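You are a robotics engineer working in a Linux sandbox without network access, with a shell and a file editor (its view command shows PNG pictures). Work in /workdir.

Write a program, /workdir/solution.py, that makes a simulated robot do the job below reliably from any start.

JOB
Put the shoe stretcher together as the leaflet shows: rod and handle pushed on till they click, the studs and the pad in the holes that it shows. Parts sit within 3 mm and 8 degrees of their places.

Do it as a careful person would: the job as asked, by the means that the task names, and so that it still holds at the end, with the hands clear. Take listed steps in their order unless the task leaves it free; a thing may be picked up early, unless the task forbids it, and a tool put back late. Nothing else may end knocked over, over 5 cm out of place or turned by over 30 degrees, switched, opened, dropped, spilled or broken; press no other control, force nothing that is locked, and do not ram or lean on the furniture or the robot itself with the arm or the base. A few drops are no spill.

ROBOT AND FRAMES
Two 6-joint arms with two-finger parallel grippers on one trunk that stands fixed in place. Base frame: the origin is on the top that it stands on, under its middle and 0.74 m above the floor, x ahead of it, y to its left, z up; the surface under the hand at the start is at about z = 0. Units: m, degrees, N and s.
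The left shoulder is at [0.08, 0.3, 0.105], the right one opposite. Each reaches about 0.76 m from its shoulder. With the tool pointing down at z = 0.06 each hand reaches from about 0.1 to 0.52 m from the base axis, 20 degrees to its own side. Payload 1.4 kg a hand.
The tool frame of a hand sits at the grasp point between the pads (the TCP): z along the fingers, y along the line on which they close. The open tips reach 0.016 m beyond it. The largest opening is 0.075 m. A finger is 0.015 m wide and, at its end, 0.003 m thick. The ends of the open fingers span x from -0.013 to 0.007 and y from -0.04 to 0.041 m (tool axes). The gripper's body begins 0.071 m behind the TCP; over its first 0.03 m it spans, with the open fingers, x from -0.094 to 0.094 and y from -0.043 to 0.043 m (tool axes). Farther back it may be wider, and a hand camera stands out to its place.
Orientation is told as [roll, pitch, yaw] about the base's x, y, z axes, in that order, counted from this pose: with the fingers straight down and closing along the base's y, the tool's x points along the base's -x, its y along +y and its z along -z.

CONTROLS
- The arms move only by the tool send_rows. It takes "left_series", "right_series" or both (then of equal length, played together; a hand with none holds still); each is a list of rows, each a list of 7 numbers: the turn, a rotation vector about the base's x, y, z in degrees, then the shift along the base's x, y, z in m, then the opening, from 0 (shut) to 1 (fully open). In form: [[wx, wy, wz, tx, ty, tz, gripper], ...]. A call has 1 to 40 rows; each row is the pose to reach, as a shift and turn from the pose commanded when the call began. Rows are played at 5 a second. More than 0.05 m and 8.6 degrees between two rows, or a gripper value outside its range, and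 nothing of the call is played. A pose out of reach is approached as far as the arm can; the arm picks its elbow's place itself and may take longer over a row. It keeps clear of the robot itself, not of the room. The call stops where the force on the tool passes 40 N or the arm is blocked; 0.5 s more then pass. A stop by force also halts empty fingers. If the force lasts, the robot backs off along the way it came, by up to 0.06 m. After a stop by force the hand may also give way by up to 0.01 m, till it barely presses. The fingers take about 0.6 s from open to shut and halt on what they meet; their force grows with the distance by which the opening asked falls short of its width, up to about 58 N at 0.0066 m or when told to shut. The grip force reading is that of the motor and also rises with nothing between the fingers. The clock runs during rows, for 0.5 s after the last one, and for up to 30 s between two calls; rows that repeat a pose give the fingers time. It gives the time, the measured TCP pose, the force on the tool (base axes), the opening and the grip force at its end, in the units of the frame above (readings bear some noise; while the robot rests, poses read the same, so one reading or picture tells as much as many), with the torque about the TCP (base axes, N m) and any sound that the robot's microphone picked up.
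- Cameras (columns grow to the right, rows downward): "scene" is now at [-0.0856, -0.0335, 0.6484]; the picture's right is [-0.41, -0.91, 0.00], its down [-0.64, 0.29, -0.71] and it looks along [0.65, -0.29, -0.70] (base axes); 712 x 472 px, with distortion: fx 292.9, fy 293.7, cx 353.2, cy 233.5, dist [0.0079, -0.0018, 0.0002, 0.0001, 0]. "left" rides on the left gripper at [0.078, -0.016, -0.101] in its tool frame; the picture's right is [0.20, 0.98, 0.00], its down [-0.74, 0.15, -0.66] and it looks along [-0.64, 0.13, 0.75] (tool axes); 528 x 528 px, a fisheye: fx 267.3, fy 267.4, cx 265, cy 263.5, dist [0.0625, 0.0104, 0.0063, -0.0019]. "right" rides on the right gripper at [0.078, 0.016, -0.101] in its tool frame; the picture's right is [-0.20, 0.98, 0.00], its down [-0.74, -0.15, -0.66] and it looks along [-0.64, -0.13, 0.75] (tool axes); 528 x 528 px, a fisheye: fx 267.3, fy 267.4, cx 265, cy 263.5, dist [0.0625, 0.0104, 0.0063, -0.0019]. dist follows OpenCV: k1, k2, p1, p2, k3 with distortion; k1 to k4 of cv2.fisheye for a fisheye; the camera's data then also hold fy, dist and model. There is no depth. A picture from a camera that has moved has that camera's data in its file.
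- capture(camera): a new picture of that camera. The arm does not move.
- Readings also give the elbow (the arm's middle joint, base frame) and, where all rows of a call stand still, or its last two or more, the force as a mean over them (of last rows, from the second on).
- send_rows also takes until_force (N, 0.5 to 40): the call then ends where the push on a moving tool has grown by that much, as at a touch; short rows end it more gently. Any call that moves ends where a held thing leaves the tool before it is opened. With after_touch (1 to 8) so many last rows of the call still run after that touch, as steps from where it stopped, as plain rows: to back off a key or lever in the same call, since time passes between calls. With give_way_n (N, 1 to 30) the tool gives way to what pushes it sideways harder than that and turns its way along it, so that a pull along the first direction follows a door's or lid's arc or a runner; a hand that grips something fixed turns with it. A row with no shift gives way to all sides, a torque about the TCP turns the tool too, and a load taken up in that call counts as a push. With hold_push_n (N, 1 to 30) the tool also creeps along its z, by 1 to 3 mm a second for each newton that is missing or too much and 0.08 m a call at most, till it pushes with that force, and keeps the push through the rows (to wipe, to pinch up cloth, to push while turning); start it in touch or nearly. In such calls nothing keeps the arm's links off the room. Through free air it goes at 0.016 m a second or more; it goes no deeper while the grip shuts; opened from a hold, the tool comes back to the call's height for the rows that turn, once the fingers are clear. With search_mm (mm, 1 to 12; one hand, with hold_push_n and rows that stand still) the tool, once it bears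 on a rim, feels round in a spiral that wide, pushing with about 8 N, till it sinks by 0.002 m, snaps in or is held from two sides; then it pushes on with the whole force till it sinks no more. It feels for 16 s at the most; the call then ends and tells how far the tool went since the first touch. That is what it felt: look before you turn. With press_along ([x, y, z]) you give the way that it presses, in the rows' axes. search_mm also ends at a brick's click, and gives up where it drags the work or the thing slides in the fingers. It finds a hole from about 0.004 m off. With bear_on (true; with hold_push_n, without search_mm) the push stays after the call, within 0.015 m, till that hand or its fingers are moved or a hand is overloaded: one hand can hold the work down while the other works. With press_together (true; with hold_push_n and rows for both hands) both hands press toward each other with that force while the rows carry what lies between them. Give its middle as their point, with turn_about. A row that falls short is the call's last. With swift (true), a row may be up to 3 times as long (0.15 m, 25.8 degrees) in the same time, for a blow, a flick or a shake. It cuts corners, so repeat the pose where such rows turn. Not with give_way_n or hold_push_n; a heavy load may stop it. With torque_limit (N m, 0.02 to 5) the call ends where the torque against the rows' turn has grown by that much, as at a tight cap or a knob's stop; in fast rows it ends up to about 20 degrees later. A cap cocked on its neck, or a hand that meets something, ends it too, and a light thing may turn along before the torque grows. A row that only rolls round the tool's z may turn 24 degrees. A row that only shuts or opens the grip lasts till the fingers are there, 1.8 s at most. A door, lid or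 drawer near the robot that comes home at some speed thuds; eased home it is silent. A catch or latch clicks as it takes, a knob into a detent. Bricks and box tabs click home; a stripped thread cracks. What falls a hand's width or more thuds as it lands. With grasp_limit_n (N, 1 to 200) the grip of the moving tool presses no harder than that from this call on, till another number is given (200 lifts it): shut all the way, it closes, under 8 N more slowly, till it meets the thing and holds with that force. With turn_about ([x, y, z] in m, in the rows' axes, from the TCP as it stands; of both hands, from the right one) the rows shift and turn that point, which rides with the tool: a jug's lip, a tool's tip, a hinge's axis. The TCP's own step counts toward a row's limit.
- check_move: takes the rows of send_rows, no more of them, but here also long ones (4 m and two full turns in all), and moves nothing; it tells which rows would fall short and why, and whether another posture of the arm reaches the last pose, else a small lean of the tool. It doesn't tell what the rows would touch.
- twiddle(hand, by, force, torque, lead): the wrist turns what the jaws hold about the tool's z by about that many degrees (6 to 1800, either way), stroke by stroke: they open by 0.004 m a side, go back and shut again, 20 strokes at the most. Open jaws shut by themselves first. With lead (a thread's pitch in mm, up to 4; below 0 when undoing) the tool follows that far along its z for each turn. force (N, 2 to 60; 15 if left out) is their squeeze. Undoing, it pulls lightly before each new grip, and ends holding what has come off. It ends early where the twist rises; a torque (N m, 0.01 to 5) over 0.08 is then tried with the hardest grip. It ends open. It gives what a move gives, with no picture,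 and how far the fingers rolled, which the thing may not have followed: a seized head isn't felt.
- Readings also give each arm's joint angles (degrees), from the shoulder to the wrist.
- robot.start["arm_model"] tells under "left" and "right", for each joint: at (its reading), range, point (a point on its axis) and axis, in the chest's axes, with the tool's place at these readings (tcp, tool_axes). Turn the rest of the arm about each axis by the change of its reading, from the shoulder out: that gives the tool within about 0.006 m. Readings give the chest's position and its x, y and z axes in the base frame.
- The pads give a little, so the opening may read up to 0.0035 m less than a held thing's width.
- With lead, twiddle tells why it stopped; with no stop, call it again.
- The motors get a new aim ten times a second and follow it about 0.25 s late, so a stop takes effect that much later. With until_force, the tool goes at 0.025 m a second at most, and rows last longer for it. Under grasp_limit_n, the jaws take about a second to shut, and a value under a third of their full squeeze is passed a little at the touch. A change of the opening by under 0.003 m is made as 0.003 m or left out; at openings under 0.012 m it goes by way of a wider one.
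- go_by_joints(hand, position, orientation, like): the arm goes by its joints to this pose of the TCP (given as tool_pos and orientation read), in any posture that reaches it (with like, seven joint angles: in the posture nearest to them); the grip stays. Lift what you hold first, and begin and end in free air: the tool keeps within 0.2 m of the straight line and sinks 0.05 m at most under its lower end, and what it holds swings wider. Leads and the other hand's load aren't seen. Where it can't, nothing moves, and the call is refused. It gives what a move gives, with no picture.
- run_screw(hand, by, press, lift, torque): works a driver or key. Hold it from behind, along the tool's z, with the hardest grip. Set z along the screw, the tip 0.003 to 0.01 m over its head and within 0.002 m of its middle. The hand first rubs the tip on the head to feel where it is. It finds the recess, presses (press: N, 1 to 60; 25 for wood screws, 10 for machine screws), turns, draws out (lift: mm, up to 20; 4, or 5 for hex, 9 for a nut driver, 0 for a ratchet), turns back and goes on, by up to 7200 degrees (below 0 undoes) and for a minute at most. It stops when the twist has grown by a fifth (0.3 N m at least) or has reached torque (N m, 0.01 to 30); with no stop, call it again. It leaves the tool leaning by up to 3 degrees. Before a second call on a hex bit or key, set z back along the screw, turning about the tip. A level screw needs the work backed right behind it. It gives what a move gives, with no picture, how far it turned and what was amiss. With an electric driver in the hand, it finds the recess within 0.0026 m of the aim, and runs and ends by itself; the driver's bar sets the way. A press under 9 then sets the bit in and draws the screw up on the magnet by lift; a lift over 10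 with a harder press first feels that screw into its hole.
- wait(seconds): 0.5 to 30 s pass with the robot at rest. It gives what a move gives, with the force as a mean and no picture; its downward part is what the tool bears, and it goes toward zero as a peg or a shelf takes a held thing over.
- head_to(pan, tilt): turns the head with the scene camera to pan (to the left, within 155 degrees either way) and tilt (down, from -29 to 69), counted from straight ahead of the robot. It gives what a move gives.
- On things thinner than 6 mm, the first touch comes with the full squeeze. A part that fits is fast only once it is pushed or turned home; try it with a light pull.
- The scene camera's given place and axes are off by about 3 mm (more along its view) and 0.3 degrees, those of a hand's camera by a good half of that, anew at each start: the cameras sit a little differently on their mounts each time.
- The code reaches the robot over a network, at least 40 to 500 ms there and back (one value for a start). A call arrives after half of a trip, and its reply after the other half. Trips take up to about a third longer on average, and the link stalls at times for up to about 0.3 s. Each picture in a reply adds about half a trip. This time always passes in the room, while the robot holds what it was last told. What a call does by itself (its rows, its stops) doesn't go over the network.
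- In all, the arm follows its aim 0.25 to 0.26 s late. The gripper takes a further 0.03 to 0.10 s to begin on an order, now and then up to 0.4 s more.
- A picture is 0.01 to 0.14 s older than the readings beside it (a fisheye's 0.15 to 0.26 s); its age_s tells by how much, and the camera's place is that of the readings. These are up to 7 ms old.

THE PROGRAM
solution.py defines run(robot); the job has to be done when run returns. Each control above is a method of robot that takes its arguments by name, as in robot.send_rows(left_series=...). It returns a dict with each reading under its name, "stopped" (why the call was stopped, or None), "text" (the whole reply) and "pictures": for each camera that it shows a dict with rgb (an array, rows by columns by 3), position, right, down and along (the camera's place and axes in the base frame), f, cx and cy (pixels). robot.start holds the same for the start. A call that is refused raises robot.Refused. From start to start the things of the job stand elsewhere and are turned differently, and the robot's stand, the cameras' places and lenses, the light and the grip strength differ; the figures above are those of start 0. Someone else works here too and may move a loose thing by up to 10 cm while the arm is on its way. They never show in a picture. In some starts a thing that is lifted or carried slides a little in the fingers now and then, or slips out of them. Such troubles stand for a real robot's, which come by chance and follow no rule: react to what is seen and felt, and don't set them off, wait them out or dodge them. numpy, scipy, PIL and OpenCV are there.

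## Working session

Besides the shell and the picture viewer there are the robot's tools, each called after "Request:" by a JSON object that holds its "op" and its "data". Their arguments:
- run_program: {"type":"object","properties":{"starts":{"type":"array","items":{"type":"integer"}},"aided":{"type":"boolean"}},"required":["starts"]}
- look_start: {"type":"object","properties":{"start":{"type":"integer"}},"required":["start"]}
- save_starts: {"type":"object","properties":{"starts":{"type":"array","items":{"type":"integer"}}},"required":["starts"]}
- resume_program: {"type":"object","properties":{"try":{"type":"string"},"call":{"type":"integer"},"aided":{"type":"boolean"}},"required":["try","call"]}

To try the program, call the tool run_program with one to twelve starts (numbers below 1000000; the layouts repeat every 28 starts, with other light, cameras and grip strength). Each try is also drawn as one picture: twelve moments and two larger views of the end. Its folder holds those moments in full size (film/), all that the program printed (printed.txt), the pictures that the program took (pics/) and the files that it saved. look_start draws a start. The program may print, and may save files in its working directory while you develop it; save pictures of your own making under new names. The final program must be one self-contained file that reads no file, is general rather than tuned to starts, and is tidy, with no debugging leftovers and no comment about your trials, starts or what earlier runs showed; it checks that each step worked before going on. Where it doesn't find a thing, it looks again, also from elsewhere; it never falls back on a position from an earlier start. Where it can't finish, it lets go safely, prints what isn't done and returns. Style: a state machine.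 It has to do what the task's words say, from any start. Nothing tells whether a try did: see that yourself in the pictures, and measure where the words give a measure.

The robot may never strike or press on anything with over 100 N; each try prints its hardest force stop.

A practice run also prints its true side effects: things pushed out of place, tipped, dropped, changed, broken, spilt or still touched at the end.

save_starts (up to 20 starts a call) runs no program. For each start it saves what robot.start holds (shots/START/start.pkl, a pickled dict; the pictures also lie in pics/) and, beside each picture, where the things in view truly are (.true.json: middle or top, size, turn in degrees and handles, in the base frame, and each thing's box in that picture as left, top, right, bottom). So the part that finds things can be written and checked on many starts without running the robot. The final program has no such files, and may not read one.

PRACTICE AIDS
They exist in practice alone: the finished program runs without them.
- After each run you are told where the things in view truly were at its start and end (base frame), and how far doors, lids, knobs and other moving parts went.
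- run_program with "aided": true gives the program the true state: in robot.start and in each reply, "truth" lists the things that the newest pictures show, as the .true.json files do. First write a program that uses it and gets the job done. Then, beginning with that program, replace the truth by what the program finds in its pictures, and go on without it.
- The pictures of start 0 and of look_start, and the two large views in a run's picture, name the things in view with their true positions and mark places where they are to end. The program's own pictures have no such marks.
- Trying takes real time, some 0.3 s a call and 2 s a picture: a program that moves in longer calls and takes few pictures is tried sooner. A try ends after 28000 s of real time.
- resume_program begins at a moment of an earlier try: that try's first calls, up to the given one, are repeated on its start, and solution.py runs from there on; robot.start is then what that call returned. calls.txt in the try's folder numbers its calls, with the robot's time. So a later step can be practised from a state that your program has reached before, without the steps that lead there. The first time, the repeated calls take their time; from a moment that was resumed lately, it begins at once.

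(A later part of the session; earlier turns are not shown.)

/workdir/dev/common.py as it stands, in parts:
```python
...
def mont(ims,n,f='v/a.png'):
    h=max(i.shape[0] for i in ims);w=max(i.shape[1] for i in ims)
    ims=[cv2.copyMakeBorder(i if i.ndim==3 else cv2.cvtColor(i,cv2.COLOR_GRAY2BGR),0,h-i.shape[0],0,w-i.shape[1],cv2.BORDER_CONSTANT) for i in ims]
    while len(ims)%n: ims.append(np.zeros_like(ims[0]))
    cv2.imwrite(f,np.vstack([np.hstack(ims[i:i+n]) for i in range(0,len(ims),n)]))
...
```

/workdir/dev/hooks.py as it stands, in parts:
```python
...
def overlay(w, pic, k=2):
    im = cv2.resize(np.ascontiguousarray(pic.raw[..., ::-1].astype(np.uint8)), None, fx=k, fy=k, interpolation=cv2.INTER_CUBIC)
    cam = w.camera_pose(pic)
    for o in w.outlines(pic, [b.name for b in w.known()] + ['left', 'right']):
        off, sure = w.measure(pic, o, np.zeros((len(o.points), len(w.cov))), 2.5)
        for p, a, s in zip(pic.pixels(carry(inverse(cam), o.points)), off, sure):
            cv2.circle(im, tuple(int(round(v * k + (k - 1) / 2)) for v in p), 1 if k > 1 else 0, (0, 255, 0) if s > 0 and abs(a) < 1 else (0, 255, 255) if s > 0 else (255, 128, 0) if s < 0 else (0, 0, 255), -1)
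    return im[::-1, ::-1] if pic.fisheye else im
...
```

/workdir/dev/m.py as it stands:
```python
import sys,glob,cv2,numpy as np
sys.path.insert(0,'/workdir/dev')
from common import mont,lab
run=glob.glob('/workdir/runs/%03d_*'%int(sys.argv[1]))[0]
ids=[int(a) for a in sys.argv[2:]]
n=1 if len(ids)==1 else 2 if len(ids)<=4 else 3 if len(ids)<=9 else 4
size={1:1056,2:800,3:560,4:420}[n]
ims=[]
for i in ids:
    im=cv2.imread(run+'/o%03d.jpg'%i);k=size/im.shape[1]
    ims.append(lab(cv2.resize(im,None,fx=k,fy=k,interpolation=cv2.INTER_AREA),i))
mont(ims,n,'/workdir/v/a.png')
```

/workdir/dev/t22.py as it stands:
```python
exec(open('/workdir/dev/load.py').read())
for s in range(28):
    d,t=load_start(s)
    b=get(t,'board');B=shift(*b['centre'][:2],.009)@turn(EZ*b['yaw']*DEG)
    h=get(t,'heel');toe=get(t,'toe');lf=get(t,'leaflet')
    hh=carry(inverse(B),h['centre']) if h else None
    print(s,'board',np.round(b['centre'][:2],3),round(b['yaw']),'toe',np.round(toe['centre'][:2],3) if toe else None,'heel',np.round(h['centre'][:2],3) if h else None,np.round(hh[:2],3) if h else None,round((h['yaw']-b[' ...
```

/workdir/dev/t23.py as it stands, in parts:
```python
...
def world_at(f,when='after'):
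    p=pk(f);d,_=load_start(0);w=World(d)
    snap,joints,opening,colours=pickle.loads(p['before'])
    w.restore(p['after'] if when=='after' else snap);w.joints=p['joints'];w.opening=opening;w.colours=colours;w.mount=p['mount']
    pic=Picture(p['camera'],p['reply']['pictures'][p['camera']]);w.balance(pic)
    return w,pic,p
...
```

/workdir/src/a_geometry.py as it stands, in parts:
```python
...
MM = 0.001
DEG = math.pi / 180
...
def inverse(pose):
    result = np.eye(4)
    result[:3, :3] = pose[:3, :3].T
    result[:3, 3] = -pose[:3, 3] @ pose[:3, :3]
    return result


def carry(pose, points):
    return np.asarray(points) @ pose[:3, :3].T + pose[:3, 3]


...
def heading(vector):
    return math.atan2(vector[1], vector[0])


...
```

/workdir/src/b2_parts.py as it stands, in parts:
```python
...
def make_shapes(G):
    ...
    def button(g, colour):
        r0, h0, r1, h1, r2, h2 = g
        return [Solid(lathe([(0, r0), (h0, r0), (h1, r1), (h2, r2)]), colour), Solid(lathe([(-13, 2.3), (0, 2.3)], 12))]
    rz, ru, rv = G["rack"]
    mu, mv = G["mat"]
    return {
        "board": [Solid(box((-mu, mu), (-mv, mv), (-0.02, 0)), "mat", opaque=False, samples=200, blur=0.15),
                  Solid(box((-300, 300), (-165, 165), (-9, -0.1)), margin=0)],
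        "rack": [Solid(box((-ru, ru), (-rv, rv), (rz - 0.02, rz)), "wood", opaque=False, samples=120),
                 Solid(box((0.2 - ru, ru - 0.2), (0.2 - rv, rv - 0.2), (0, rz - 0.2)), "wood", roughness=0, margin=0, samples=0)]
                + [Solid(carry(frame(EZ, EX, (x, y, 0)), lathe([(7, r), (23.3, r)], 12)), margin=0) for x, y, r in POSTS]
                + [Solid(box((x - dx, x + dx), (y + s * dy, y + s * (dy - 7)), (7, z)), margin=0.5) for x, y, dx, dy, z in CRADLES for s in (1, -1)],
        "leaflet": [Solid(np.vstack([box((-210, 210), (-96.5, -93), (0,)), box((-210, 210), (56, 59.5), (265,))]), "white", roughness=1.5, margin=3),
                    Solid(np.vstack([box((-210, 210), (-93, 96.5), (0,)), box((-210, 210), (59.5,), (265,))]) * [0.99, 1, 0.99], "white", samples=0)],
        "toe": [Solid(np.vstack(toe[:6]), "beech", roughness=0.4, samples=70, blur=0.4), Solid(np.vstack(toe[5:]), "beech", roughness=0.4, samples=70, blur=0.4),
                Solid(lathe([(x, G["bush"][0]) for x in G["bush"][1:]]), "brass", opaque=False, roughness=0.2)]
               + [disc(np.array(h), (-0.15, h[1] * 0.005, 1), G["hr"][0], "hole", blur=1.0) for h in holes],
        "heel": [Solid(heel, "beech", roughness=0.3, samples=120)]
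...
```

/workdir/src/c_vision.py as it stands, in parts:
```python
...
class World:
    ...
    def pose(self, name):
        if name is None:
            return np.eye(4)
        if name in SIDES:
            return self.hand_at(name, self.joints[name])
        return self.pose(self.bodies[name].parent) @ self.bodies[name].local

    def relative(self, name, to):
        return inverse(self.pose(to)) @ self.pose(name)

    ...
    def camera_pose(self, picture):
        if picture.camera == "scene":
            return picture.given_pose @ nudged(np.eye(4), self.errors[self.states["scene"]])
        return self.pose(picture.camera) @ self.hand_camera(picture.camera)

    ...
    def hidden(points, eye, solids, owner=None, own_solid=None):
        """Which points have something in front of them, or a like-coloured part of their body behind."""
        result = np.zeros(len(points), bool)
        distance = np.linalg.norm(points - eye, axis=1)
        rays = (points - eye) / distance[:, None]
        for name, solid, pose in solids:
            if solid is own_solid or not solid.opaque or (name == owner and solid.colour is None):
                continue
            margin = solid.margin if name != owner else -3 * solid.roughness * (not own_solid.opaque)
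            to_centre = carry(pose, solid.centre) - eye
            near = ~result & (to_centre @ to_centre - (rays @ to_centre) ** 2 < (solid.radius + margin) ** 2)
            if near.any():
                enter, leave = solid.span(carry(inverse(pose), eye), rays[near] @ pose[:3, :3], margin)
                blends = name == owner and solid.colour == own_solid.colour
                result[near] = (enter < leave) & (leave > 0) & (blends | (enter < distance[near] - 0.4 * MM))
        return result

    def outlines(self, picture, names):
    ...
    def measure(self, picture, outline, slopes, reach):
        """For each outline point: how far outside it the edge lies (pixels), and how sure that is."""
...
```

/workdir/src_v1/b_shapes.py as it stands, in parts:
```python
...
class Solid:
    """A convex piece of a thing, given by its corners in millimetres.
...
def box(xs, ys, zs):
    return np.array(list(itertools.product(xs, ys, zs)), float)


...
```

View /workdir/v/b.png

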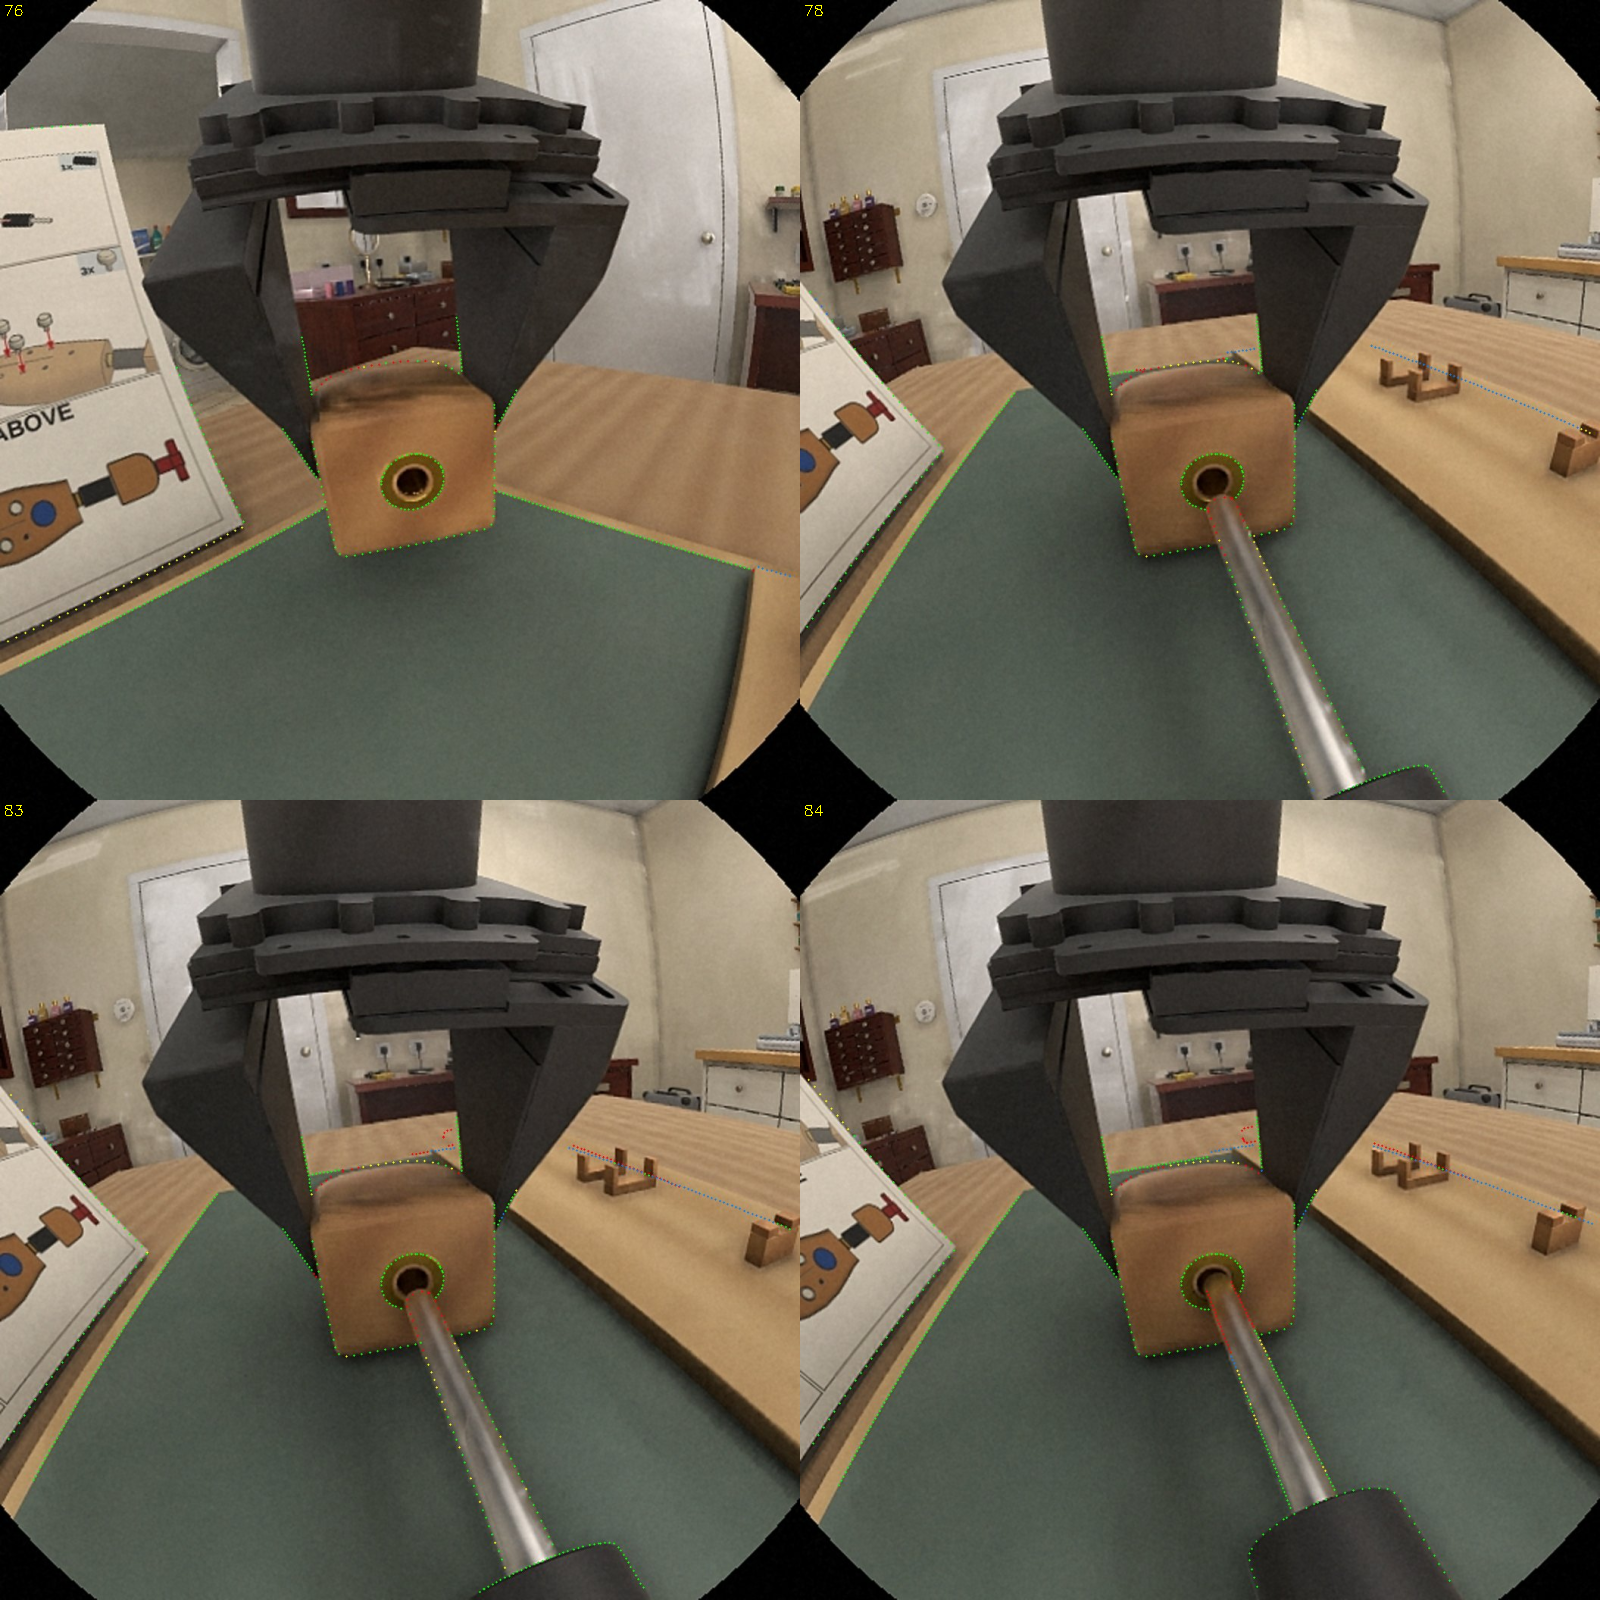

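```bash
cd /workdir; ls runs; cat dev/t23.py dev/t25.py dev/load.py; python3 dev/t22.py 2>&1 | head -40
```

```text
003_start2
004_start2
005_start2
006_start2
007_start0
008_start0
009_start0
010_start6
011_start6
012_start6
013_start6
014_start6
015_start6
016_start6
017_start6
018_start6
019_start6
020_start6
exec(open('/workdir/dev/load.py').read())
def world_at(f,when='after'):
    p=pk(f);d,_=load_start(0);w=World(d)
    snap,joints,opening,colours=pickle.loads(p['before'])
    w.restore(p['after'] if when=='after' else snap);w.joints=p['joints'];w.opening=opening;w.colours=colours;w.mount=p['mount']
    pic=Picture(p['camera'],p['reply']['pictures'][p['camera']]);w.balance(pic)
    return w,pic,p
if __name__=='__main__':
    ims=[]
    for f in sys.argv[1:]:
        r,i=f.split(':')
        w,pic,p=world_at(glob.glob('runs/%03d_*'%int(r))[0]+'/p%03d.pkl'%int(i))
        cam=w.camera_pose(pic);R=w.pose('rod');eye=carry(inverse(R),cam[:3,3]);n=unit(np.cross(EX,eye*[0,1,1]))
        xs=np.arange(-.01,.155,.00015);ys=np.arange(-.012,.012,.00015)
        P=xs[None,:,None]*EX+ys[:,None,None]*n
        im=sample(pic.raw,pic.pixels(carry(inverse(cam)@R,P)))[...,::-1].clip(0,255)
        im=np.ascontiguousarray((255*(im/255)**.8).astype(np.uint8))
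        for y in (-.004,.004):
            for x in range(0,1100,20): cv2.circle(im,(x,int((y+.012)/.00015)),1,(0,0,255),-1)
        cv2.line(im,(int(.153/.00015),0),(int(.153/.00015),40),(0,0,255))
        ims.append(lab(im,f))
    mont(ims,1)
exec(open('/workdir/dev/t23.py').read().split("if __name__")[0])
ims=[]
for f in sys.argv[2:]:
    r,i=f.split(':')
    w,pic,p=world_at(glob.glob('runs/%03d_*'%int(r))[0]+'/p%03d.pkl'%int(i))
    cam=w.camera_pose(pic);name=sys.argv[1]
    c=carry(w.pose(name),SHAPES[name][0].centre);r=SHAPES[name][0].radius*1.25
    if f=='17:68': c=c+w.pose('toe')[:3,0]*.056
    V=frame(np.cross(c-cam[:3,3],EZ),c-cam[:3,3],c)
    g=np.linspace(-r,r,520);P=carry(V,np.stack([*np.meshgrid(g,g),np.zeros((520,520))],-1))
    im=sample(pic.raw,pic.pixels(carry(inverse(cam),P)))[...,::-1].clip(0,255)
    ims.append(lab((255*(im/255)**.8).astype(np.uint8),f))
mont(ims,3)
import sys,glob,pickle,json,time,os
sys.path.insert(0,'/workdir/dev')
for _f in ['/workdir/src/%s.py'%f for f in ['a_geometry','b_shapes','b2_parts','b3_parts','c_vision','c2_search','d_motion','e_plan','e2_eyes','f_job']]: os.path.exists(_f) and exec(compile(open(_f).read(),_f,'exec'))
from common import pk,bgr,mont,lab,crop,get
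from common import load as load_start
np.set_printoptions(suppress=True,linewidth=200,precision=2)
def overlay(w,pic,names=None,k=2,show=('rack',)):
    im=cv2.resize(np.ascontiguousarray(pic.raw[...,::-1].astype(np.uint8)),None,fx=k,fy=k,interpolation=cv2.INTER_CUBIC)
    cam=w.camera_pose(pic)
    for o in w.outlines(pic,names or [b.name for b in w.known()]+['left','right']):
        off,sure=w.measure(pic,o,np.zeros((len(o.points),len(w.cov))),2.5)
        for p,a,s in zip(pic.pixels(carry(inverse(cam),o.points)),off,sure):
            cv2.circle(im,tuple(int(round(v*k+(k-1)/2)) for v in p),1 if k>1 else 0,(0,255,0) if s>0 and abs(a)<1 else (0,255,255) if s>0 else (255,128,0) if s<0 else (0,0,255),-1)
    for n,so,P in w.placed_solids(pic.camera):
        if so.colour is None and n in show:
            for p in pic.pixels(carry(inverse(cam)@P,so.outline(carry(inverse(P),cam[:3,3]),.008)[0])):cv2.circle(im,tuple(int(round(v*k+(k-1)/2)) for v in p),0,(255,0,255),-1)
    return im[::-1,::-1] if pic.fisheye else im

def seed(w,truth):
    b=get(truth,'board');w.place('board',None,shift(*b['centre'][:2],.009)@turn(EZ*b['yaw']*DEG),[0,0,.5*DEG,3*MM,3*MM,0])
    flat=[.1*DEG,.1*DEG,1*DEG,1*MM,1*MM,.1*MM]
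    w.place('rack','board',shift(0,-.09,0),flat);w.place('toe','board',shift(-.069,.0405,.024),flat)
    h=get(truth,'heel');w.place('heel',None,shift(*h['centre'][:2],.033)@turn(EZ*h['yaw']*DEG)@shift(-.0275,0,0),[0]*6);w.attach('heel','board');w.place('heel','board',w.bodies['heel'].local,np.array(flat)*[1,1,2,2,2,1])
    s=[.5*DEG]*3+[1*MM,1*MM,.5*MM]
    w.place('rod','rack',shift(-.0865,-.009,.024),s);w.place('spacer','rack',shift(.115,-.009,.026),s);w.place('handle','rack',shift(.222,.015,.025),s)
    for i,u in enumerate((-.26,-.212,-.164)):w.place('stud%d'%(i+1),'rack',shift(u,-.03,.0235)@UP,s)
    w.place('pad','rack',shift(-.235,.03,.0235)@UP,s)
0 board [ 0.45 -0.3 ] -45 toe [ 0.37 -0.17] heel [ 0.66 -0.44] [0.25 0.05] -35 L [0.4  0.3  0.12] R [ 0.19 -0.63  0.12]
1 board [ 0.43 -0.17] -50 toe [ 0.37 -0.04] heel [ 0.64 -0.33] [0.26 0.06] -158 L [0.4  0.3  0.12] R [ 0.4  -0.3   0.12]
2 board [ 0.35 -0.22] -47 toe [ 0.28 -0.09] heel [ 0.6  -0.36] [0.28 0.09] 178 L [0.4  0.3  0.12] R [ 0.4  -0.3   0.12]
3 board [ 0.3  -0.35] -90 toe [ 0.34 -0.21] heel [ 0.35 -0.63] [0.28 0.05] -73 L [0.4  0.3  0.11] R [ 0.4  -0.3   0.12]
4 board [0.5  0.05] 0 toe [0.36 0.09] heel [0.72 0.12] [0.22 0.07] -45 L [0.3  0.24 0.13] R [ 0.4  -0.3   0.13]
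5 board [ 0.39 -0.11] -45 toe [0.32 0.02] heel [ 0.61 -0.28] [0.28 0.04] -48 L [0.39 0.22 0.15] R [ 0.4  -0.3   0.12]
6 board [ 0.42 -0.21] -45 toe [ 0.35 -0.08] heel [ 0.65 -0.31] [0.23 0.09] 54 L [0.4  0.3  0.11] R [ 0.4  -0.3   0.12]
7 board [0.49 0.02] -7 toe [0.35 0.07] heel [0.78 0.07] [0.28 0.08] -129 L [0.39 0.22 0.14] R [ 0.4  -0.3   0.12]
8 board [ 0.46 -0.18] -45 toe [ 0.38 -0.05] heel [ 0.69 -0.32] [0.27 0.06] -110 L [0.4  0.3  0.12] R [ 0.4  -0.3   0.12]
9 board [ 0.47 -0.32] -44 toe [ 0.39 -0.19] heel [ 0.69 -0.41] [0.22 0.09] -164 L [0.4  0.3  0.12] R [ 0.19 -0.63  0.12]
10 board [ 0.39 -0.18] -45 toe [ 0.32 -0.05] heel [ 0.59 -0.33] [0.26 0.03] 112 L [0.4  0.3  0.12] R [ 0.4  -0.3   0.12]
11 board [ 0.42 -0.2 ] -45 toe [ 0.35 -0.07] heel [ 0.67 -0.34] [0.27 0.08] -154 L [0.4  0.3  0.12] R [ 0.4  -0.3   0.13]
12 board [0.5  0.05] 0 toe [0.36 0.09] heel [0.73 0.09] [0.23 0.04] 0 L [0.39 0.22 0.13] R [ 0.4  -0.3   0.12]
13 board [ 0.39 -0.25] -47 toe [ 0.32 -0.12] heel [ 0.63 -0.4 ] [0.27 0.08] -46 L [0.39 0.3  0.12] R [ 0.4  -0.3   0.12]
14 board [0.48 0.02] -7 toe [0.34 0.07] heel [0.74 0.08] [0.25 0.1 ] 172 L [0.39 0.22 0.12] R [ 0.4  -0.3   0.12]
15 board [ 0.39 -0.24] -44 toe [ 0.31 -0.11] heel [ 0.59 -0.42] [0.27 0.02] 85 L [0.4  0.3  0.11] R [ 0.4  -0.3   0.12]
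16 board [ 0.41 -0.19] -44 toe [ 0.33 -0.07] heel [ 0.69 -0.32] [0.29 0.11] 53 L [0.4  0.3  0.11] R [ 0.4  -0.3   0.12]
17 board [ 0.3  -0.34] -90 toe [ 0.34 -0.2 ] heel [ 0.4  -0.58] [0.24 0.1 ] -69 L [0.4  0.3  0.11] R [ 0.4  -0.3   0.12]
18 board [ 0.39 -0.25] -45 toe [ 0.32 -0.12] heel [ 0.61 -0.34] [0.22 0.09] -60 L [0.4  0.3  0.11] R [ 0.4  -0.3   0.12]
19 board [ 0.42 -0.28] -45 toe [ 0.35 -0.15] heel [ 0.63 -0.39] [0.22 0.07] -95 L [0.4  0.3  0.12] R [ 0.19 -0.63  0.12]
20 board [0.4  0.05] 0 toe [0.26 0.09] heel [0.68 0.17] [0.28 0.12] 76 L [0.38 0.22 0.13] R [ 0.39 -0.3   0.13]
21 board [ 0.45 -0.31] -44 toe [ 0.38 -0.18] heel [ 0.66 -0.48] [0.27 0.03] -171 L [0.4  0.3  0.12] R [ 0.4  -0.3   0.12]
22 board [ 0.38 -0.25] -48 toe [ 0.31 -0.11] heel [ 0.61 -0.37] [0.25 0.1 ] -32 L [0.4  0.3  0.12] R [ 0.4  -0.3   0.12]
23 board [ 0.46 -0.19] -48 toe [ 0.4  -0.06] heel [ 0.66 -0.38] [0.27 0.02] 98 L [0.4  0.3  0.12] R [ 0.4  -0.3   0.12]
24 board [ 0.3  -0.35] -90 toe [ 0.34 -0.21] heel [ 0.37 -0.61] [0.26 0.07] 20 L [0.4  0.3  0.11] R [ 0.4  -0.3   0.12]
25 board [0.4  0.05] 0 toe [0.26 0.09] heel [0.69 0.13] [0.29 0.08] 128 L [0.39 0.22 0.13] R [ 0.4  -0.3   0.13]
26 board [ 0.45 -0.32] -46 toe [ 0.38 -0.19] heel [ 0.69 -0.44] [0.25 0.09] 173 L [0.39 0.3  0.12] R [ 0.19 -0.63  0.12]
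27 board [0.4  0.05] 0 toe [0.26 0.09] heel [0.67 0.11] [0.27 0.06] 158 L [0.39 0.22 0.13] R [ 0.4  -0.3   0.13]
```

```bash
cd /workdir; cat > dev/t30.py <<'E'
exec(open('/workdir/dev/t23.py').read().split("if __name__")[0])
ims=[]
for i in (64,83):
    w,pic,p=world_at('runs/020_start6/p%03d.pkl'%i)
    im=np.ascontiguousarray(overlay(w,pic,k=3,show=('rack','board','rod')))
    ims.append(lab(im[500:1584,300:1584],i))
mont(ims,1)
E
python3 dev/t30.py
```

```text
(no output)
```

View /workdir/v/a.png

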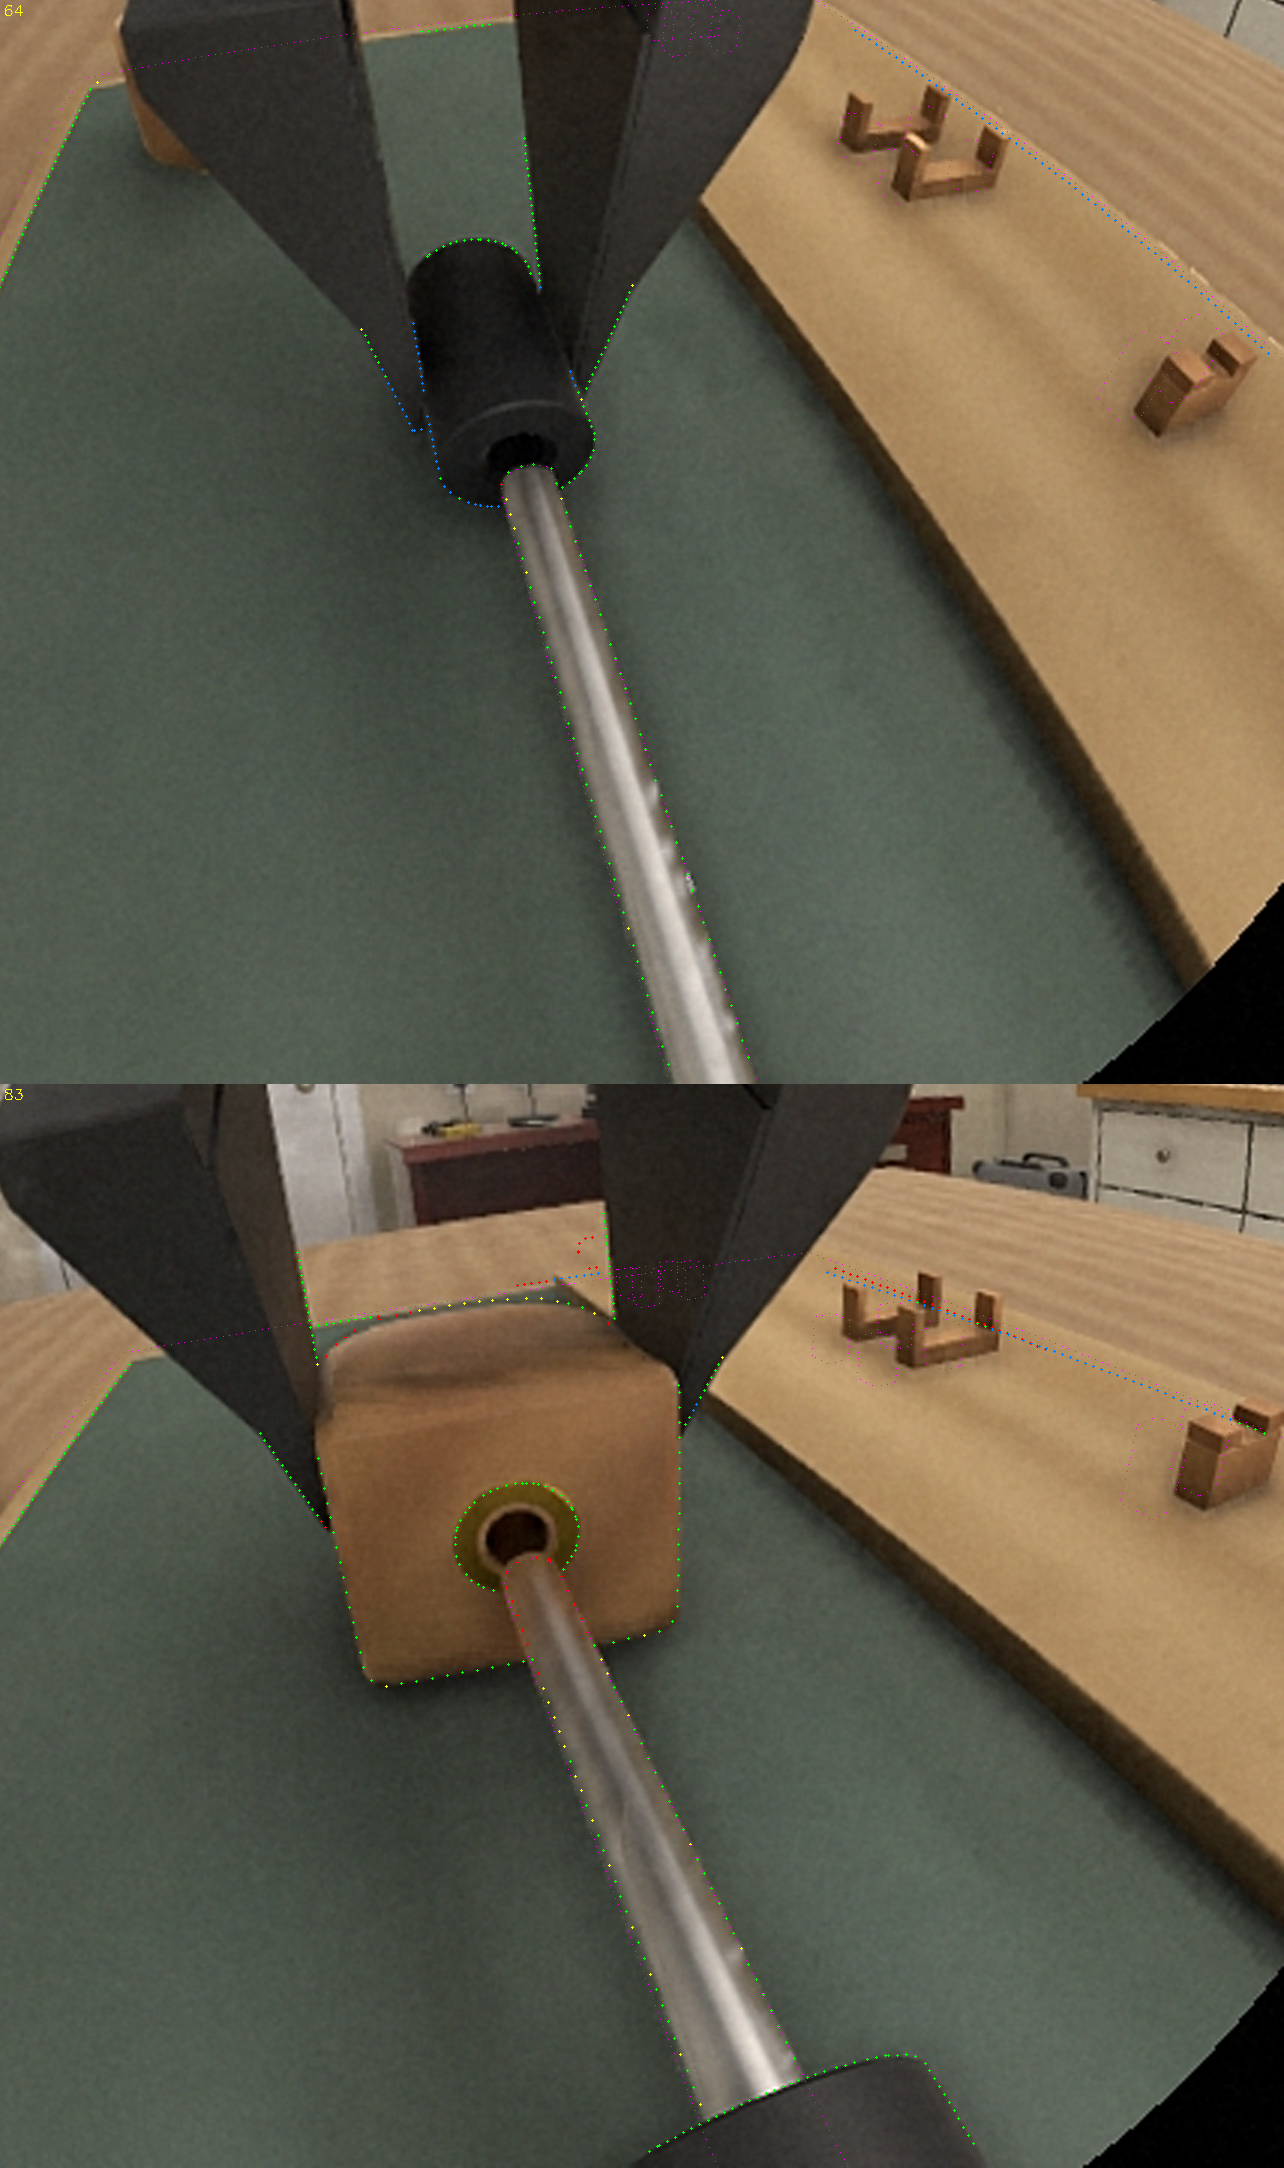

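```bash
cd /workdir; cat > dev/t31.py <<'E'
exec(open('/workdir/dev/t23.py').read().split("if __name__")[0])
for i in list(range(1,4))+list(range(30,90,3))+[120,160,200]:
    try: w,pic,p=world_at('runs/020_start6/p%03d.pkl'%i)
    except Exception as e: print(i,e); continue
    T=p['reply'].get('truth',[])
    def t(n):
        x=[a for a in T if n in a['name']]
        return '%s %s'%(np.array(x[0]['centre'][:2])*1e3,x[0].get('yaw')) if x else ''
    r=w.relative('rack','board')
    print(i,pic.camera[0],'rack',r[:2,3]/MM,'%.1f'%(heading(r[:3,0])/DEG),'| board est',w.pose('board')[:2,3]/MM,'%.1f'%(heading(w.pose('board')[:3,0])/DEG),'| true board',t('board'),'rack',t('rack'),'toe',t('toe'))
E
python3 dev/t31.py
```

```text
1 s rack [  0.85 -89.99] 0.0 | board est [ 423.49 -215.57] -45.2 | true board [ 424. -212.] -45.0 rack [ 361. -276.] -45.0 toe [351. -82.] 127.0
2 r rack [  0.63 -89.25] 0.1 | board est [ 423.08 -216.44] -45.3 | true board [ 424. -212.] -45.0 rack [ 361. -276.] -45.0 toe [351. -82.] 127.0
3 l rack [  0.67 -89.55] 0.0 | board est [ 422.39 -215.88] -45.3 | true board [ 424. -212.] -45.0 rack [ 361. -276.] -45.0 toe [351. -82.] 127.0
30 r rack [  0.   -89.69] 0.0 | board est [ 422.77 -215.9 ] -45.3 | true board [ 424. -212.] -45.0 rack [ 361. -276.] -45.0 toe [351. -82.] 127.0
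33 l rack [  0.06 -89.69] 0.0 | board est [ 421.83 -214.9 ] -45.2 | true board [ 424. -212.] -45.0 rack [ 361. -276.] -45.0 toe [351. -82.] 127.0
36 l rack [  0.1  -89.69] 0.0 | board est [ 421.87 -214.89] -45.2 | true board [ 424. -212.] -45.0 rack [ 361. -276.] -45.0 toe [351. -82.] 45.0
39 r rack [  0.08 -89.64] 0.0 | board est [ 421.84 -214.89] -45.2 | true board [ 424. -212.] -45.0 rack [ 361. -276.] -45.0 toe [351. -82.] 45.0
42 r rack [  0.08 -89.72] -0.0 | board est [ 421.83 -214.89] -45.2 | true board [ 424. -212.] -45.0 rack [ 361. -276.] -45.0 toe [351. -82.] 46.0
45 r rack [  1.12 -89.65] 0.0 | board est [ 421.85 -214.88] -45.2 | true board [ 424. -212.] -45.0 rack [ 361. -276.] -45.0 toe [351. -82.] -57.0
48 r rack [  1.11 -89.64] 0.0 | board est [ 421.85 -214.88] -45.2 | true board [ 424. -212.] -45.0 rack [ 361. -276.] -45.0 toe [351. -82.] -58.0
51 r rack [  1.07 -89.64] 0.0 | board est [ 421.87 -214.87] -45.2 | true board [ 424. -212.] -45.0 rack [ 361. -276.] -45.0 toe [347. -78.] -40.0
54 r rack [  0.67 -89.63] 0.0 | board est [ 421.87 -214.8 ] -45.2 | true board [ 424. -212.] -45.0 rack [ 361. -276.] -45.0 toe [347. -79.] 85.0
57 r rack [  0.71 -88.64] 0.2 | board est [ 421.88 -214.77] -45.2 | true board [ 424. -212.] -45.0 rack [ 361. -275.] -45.0 toe [347. -79.] 124.0
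60 r rack [  0.66 -88.61] 0.2 | board est [ 421.92 -214.73] -45.2 | true board [ 424. -212.] -45.0 rack [ 361. -275.] -45.0 toe [347. -79.] -135.0
63 r rack [  0.65 -88.6 ] 0.2 | board est [ 421.96 -214.71] -45.2 | true board [ 424. -212.] -45.0 rack [ 361. -275.] -45.0 toe [347. -79.] -130.0
66 r rack [  0.65 -88.61] 0.2 | board est [ 421.97 -214.69] -45.2 | true board [ 424. -212.] -45.0 rack [ 361. -275.] -45.0 toe [347. -78.] -75.0
69 r rack [  0.63 -88.61] 0.2 | board est [ 422.04 -214.67] -45.2 | true board [ 424. -212.] -45.0 rack [ 361. -275.] -45.0 toe [346. -77.] 85.0
72 r rack [ -0.11 -88.58] 0.2 | board est [ 422.   -214.71] -45.2 | true board [ 424. -212.] -45.0 rack [ 361. -275.] -45.0 toe [346. -77.] 134.0
75 r rack [ -0.14 -88.57] 0.2 | board est [ 422.   -214.78] -45.2 | true board [ 424. -212.] -45.0 rack [ 361. -275.] -45.0 toe [346. -78.] 134.0
78 r rack [ -0.2  -87.66] 1.0 | board est [ 421.94 -214.88] -45.2 | true board [ 424. -212.] -45.0 rack [ 361. -275.] -45.0 toe [346. -78.] 134.0
81 r rack [ -0.25 -87.63] 3.8 | board est [ 421.93 -214.9 ] -45.2 | true board [ 424. -212.] -45.0 rack [ 361. -275.] -45.0 toe [346. -77.] 136.0
84 r rack [ -0.3  -87.34] 3.9 | board est [ 421.94 -214.9 ] -45.2 | true board [ 424. -212.] -45.0 rack [ 361. -275.] -45.0 toe [346. -77.] -70.0
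87 r rack [ -0.39 -86.42] 4.0 | board est [ 421.98 -214.88] -45.2 | true board [ 424. -212.] -45.0 rack [ 361. -275.] -45.0 toe [347. -77.] 135.0
120 r rack [ -0.6  -84.74] 4.0 | board est [ 422.   -214.86] -45.2 | true board [ 425. -213.] -45.0 rack [ 362. -275.] -45.0 toe [347. -78.] 136.0
160 r rack [ -0.76 -83.31] 3.7 | board est [ 422.07 -214.78] -45.2 | true board [ 425. -213.] -45.0 rack [ 363. -276.] -45.0 toe [348. -78.] 136.0
200 r rack [ -0.88 -82.24] 3.4 | board est [ 422.19 -214.73] -45.2 | true board [ 426. -214.] -45.0 rack [ 363. -277.] -45.0 toe [348. -79.] 136.0
```

```bash
cd /workdir; python3 - <<'E'
import re
p='src/b2_parts.py';s=open(p).read()
s=s.replace('''[Solid(box((-ru, ru), (-rv, rv), (rz - 0.02, rz)), "wood", opaque=False, samples=120),
                 Solid(box((0.2 - ru, ru - 0.2), (0.2 - rv, rv - 0.2), (0, rz - 0.2)), "wood", roughness=0, margin=0, samples=0)]''','''[Solid(box((-ru, ru), (-rv, rv), (0, rz)), "wood", margin=0, samples=160)]''')
open(p,'w').write(s)
p='src/c_vision.py';s=open(p).read()
s=s.replace("(name == owner and solid.colour is None):","(name == owner and own_solid.upright and solid.colour is None):")
open(p,'w').write(s)
E
cat > dev/t32.py <<'E'
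exec(open('/workdir/dev/t23.py').read().split("if __name__")[0])
# residuals of the rack outline with the recorded (good) poses, near side only
for i in list(range(2,4))+list(range(30,78,3)):
    w,pic,p=world_at('runs/020_start6/p%03d.pkl'%i)
    out=[]
    for o in w.outlines(pic,['rack']):
        off,sure=w.measure(pic,o,np.zeros((len(o.points),len(w.cov))),2.5) if 0 else w.measure(pic,o,np.ones((len(o.points),len(w.cov)))*1e4,6)
        L=carry(inverse(w.pose('rack')),o.points)
        d=np.linalg.norm(o.points-w.camera_pose(pic)[:3,3],axis=1)/pic.focal[0]/MM
        for nm,m in (('near',L[:,1]>.059),('far',L[:,1]<-.059),('x+',L[:,0]>.284),('x-',L[:,0]<-.284)):
            for z,k in (('bot',L[:,2]<.001),('top',L[:,2]>.007)):
                mm=m&k
                if mm.sum()>4:
                    ok=mm&(sure>0)
                    out.append('%s%s %d/%d/%d %s'%(nm,z,ok.sum(),(mm&(sure>=0)).sum(),mm.sum(),'%.2f+-%.2fpx(%.2fmm)'%(np.median(off[ok]),np.std(off[ok]),np.median((off*d)[ok])) if ok.sum()>2 else ''))
    print(i,pic.camera[0],' | '.join(out))
E
python3 dev/t32.py
```

```text
2 r neartop 84/84/84 -0.01+-0.06px(-0.01mm)
3 l nearbot 50/52/52 -0.44+-1.10px(-0.39mm) | fartop 0/0/31 
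30 r neartop 43/44/45 -0.01+-0.05px(-0.00mm) | fartop 34/34/34 -0.00+-0.13px(-0.00mm) | x+top 0/8/21 
33 l nearbot 63/63/63 -0.08+-0.74px(-0.05mm) | fartop 0/0/30  | x+top 6/6/6 4.01+-0.21px(9.88mm) | x-bot 36/36/36 -0.90+-0.11px(-0.45mm)
36 l nearbot 71/72/72 -0.09+-0.27px(-0.05mm) | fartop 2/2/16  | x-bot 16/16/16 -1.13+-0.34px(-0.40mm)
39 r neartop 52/52/52 -0.00+-0.11px(-0.00mm) | fartop 51/51/51 -0.01+-0.06px(-0.00mm)
42 r neartop 60/60/60 -0.03+-0.11px(-0.02mm) | fartop 53/53/53 -0.05+-0.05px(-0.03mm)
45 r nearbot 96/107/107 -0.55+-1.16px(-0.31mm) | fartop 0/0/43 
48 r nearbot 94/107/107 -0.46+-1.71px(-0.25mm) | fartop 0/0/42 
51 r nearbot 72/107/107 -0.19+-1.80px(-0.11mm) | fartop 0/0/43 
54 r neartop 47/47/47 -0.00+-0.13px(-0.00mm) | fartop 50/50/51 0.03+-0.08px(0.02mm) | x+top 0/0/8 
57 r neartop 53/53/53 0.09+-0.10px(0.05mm) | fartop 50/50/50 0.10+-0.08px(0.06mm) | x+top 0/0/6 
60 r nearbot 45/50/50 -1.76+-0.44px(-1.03mm) | fartop 0/0/31 
63 r nearbot 44/50/50 -1.77+-0.46px(-1.05mm) | fartop 0/0/31 
66 r nearbot 43/50/50 -0.48+-0.43px(-0.28mm) | fartop 0/0/31 
69 r nearbot 20/50/50 0.16+-1.03px(0.11mm) | fartop 0/0/31 
72 r nearbot 39/39/53 0.41+-0.87px(0.22mm) | x+top 0/0/15 
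75 r nearbot 33/33/33 1.01+-0.56px(0.52mm)
```

```bash
cd /workdir; sed -n 1,48p runs/020_start6/printed.txt | cut -c1-200; python3 dev/m.py 20 5 7 9 11 13 15 17 19 21 23 25 31
```

```text
SURVEY None [call 0, 0 s, clock 0]
  look 1 [2] s board 0.64/171 LOST['heel'] 
  look 2 [4] r  LOST['heel'] 
  look 3 [8] l handle 0.57/14 stud2 0.78/23 LOST['heel'] 
CHOOSE None [call 10, 23 s, clock 28]
FIND rod [call 10, 23 s, clock 28]
  BADlook 4 [11] s  LOST['heel'] | rod err[ 1.6 -3.5 -0.4] toe err[ 1.6 -3.   0. ]
  look 5 [13] r board 0.78/162 LOST['heel'] | rod err[ 1.5 -3.7 -0.4] toe err[ 1.6 -3.1  0. ]
  search heel False  6 [13] r board 0.78/162 LOST['heel'] | rod err[ 1.5 -3.7 -0.4] toe err[ 1.6 -3.1  0. ]
  look 7 [15] r leaflet 0.59/58 LOST['heel'] | rod err[ 1.3 -3.5 -0.4] toe err[ 1.5 -2.7  0. ]
  search heel False  8 [15] r leaflet 0.59/58 LOST['heel'] | rod err[ 1.3 -3.5 -0.4] toe err[ 1.5 -2.7  0. ]
  look 9 [17] r board 0.80/154 LOST['heel'] | rod err[ 1.5 -3.7 -0.4] toe err[ 1.7 -2.9  0. ]
  search heel False  10 [17] r board 0.80/154 LOST['heel'] | rod err[ 1.5 -3.7 -0.4] toe err[ 1.7 -2.9  0. ]
  look 11 [19] r  LOST['heel'] | rod err[ 1.5 -3.4 -0.4] toe err[ 1.6 -2.7  0. ]
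  search heel False  12 [19] r  LOST['heel'] | rod err[ 1.5 -3.4 -0.4] toe err[ 1.6 -2.7  0. ]
  look 13 [21] r rod 0.85/80 LOST['heel'] | rod err[ 1.2 -3.3 -0.3] toe err[ 1.6 -2.7  0. ]
  search heel False  14 [21] r rod 0.85/80 LOST['heel'] | rod err[ 1.2 -3.3 -0.3] toe err[ 1.6 -2.7  0. ]
  look 15 [23] r leaflet 0.49/41 rod 0.84/119 stud3 0.68/25 LOST['heel'] | rod err[ 1.5 -3.3 -0.3] toe err[ 1.8 -2.6  0. ]
  search heel False  16 [23] r leaflet 0.49/41 rod 0.84/119 stud3 0.68/25 LOST['heel'] | rod err[ 1.5 -3.3 -0.3] toe err[ 1.8 -2.6  0. ]
  look 17 [26] l rod 0.91/33 stud3 0.75/20 LOST['heel'] | rod err[ 1.3 -3.4 -0.2] toe err[ 1.5 -2.8  0. ]
  search heel False  18 [26] l rod 0.91/33 stud3 0.75/20 LOST['heel'] | rod err[ 1.3 -3.4 -0.2] toe err[ 1.5 -2.8  0. ]
  look 19 [28] r rod 0.94/67 LOST['heel'] | rod err[ 1.2 -3.4 -0.1] toe err[ 1.5 -2.8  0. ]
  search heel False  20 [28] r rod 0.94/67 LOST['heel'] | rod err[ 1.2 -3.4 -0.1] toe err[ 1.5 -2.8  0. ]
  BADlook 21 [30] l  LOST['heel'] | rod err[ 1.2 -3.4 -0.1] toe err[ 1.5 -2.8  0. ]
  search heel False  22 [30] l  LOST['heel'] | rod err[ 1.2 -3.4 -0.1] toe err[ 1.5 -2.8  0. ]
  look 23 [32] r board 0.66/181 LOST['heel'] | rod err[ 1.2 -3.3 -0.1] toe err[ 1.6 -2.7  0. ]
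  search heel False  24 [32] r board 0.66/181 LOST['heel'] | rod err[ 1.2 -3.3 -0.1] toe err[ 1.6 -2.7  0. ]
  look 25 [34] r  LOST['heel'] | rod err[ 1.2 -3.3 -0.1] toe err[ 1.5 -2.7  0. ]
  search heel False  26 [34] r  LOST['heel'] | rod err[ 1.2 -3.3 -0.1] toe err[ 1.5 -2.7  0. ]
  TROUBLE the heel is nowhere to be seen
RECOVER rod [call 38, 112 s, clock 120]
CHOOSE rod [call 38, 112 s, clock 120]
FIND rod [call 38, 112 s, clock 120]
  BADlook 27 [39] s  LOST['heel'] | rod err[ 1.2 -3.3 -0.1] toe err[ 1.5 -2.7  0. ]
  look 28 [41] r board 0.79/164 rack 0.00/16 LOST['heel'] | rod err[ 1.2 -3.4 -0.1] toe err[ 1.5 -2.7  0. ]
  search heel False  29 [41] r board 0.79/164 rack 0.00/16 LOST['heel'] | rod err[ 1.2 -3.4 -0.1] toe err[ 1.5 -2.7  0. ]
  look 30 [43] r  LOST['heel'] | rod err[ 1.1 -3.4 -0.1] toe err[ 1.5 -2.8  0. ]
  search heel True err[ 2.3 -3.6 -0.8] 31 [43] r   | rod err[ 1.2 -3.4 -0.1] toe err[ 1.5 -2.8  0. ]
CHOOSE rod [call 43, 127 s, clock 133]
PLAN rod [call 43, 127 s, clock 133]
   plan cost 0.3
      right c 0.0 g 0.0 [85.  0.  0.] tilt 0 q [ -3  15 107  58  -1  43] at [-85.8 -98.8] yaw -0
      right c 0.3 g 0.0 [85.  0.  0.] tilt 15 q [ 8 26 94 49 -9 54] at [-88.8  40.4] yaw 0
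MAKE_ROOM rod [call 43, 127 s, clock 133]
  look 32 [48] l leaflet 0.63/35 heel 0.77/35 rod 0.83/35 stud3 0.75/16  | rod err[-0.  -3.4 -0.3] toe err[ 0.1 -3.   0. ] miss[ -43.8 -282.3 -183.5]
  look 33 [50] l leaflet 0.16/32 rod 0.92/25  | rod err[ 0.1 -3.4 -0.3] toe err[ 0.1 -3.   0. ] miss[ -43.9 -282.4 -183.4]
  look 34 [52] l leaflet 0.09/32 rod 0.84/25  | rod err[ 0.1 -3.4 -0.4] toe err[ 0.1 -3.1  0. ] miss[ -43.9 -282.5 -183.3]
  look 35 [54] l toe 0.62/118 rod 0.89/18  | rod err[ 0.  -3.3 -0.4] toe err[ 0.2 -2.9  0. ] miss[ -43.9 -282.5 -183.2]
```

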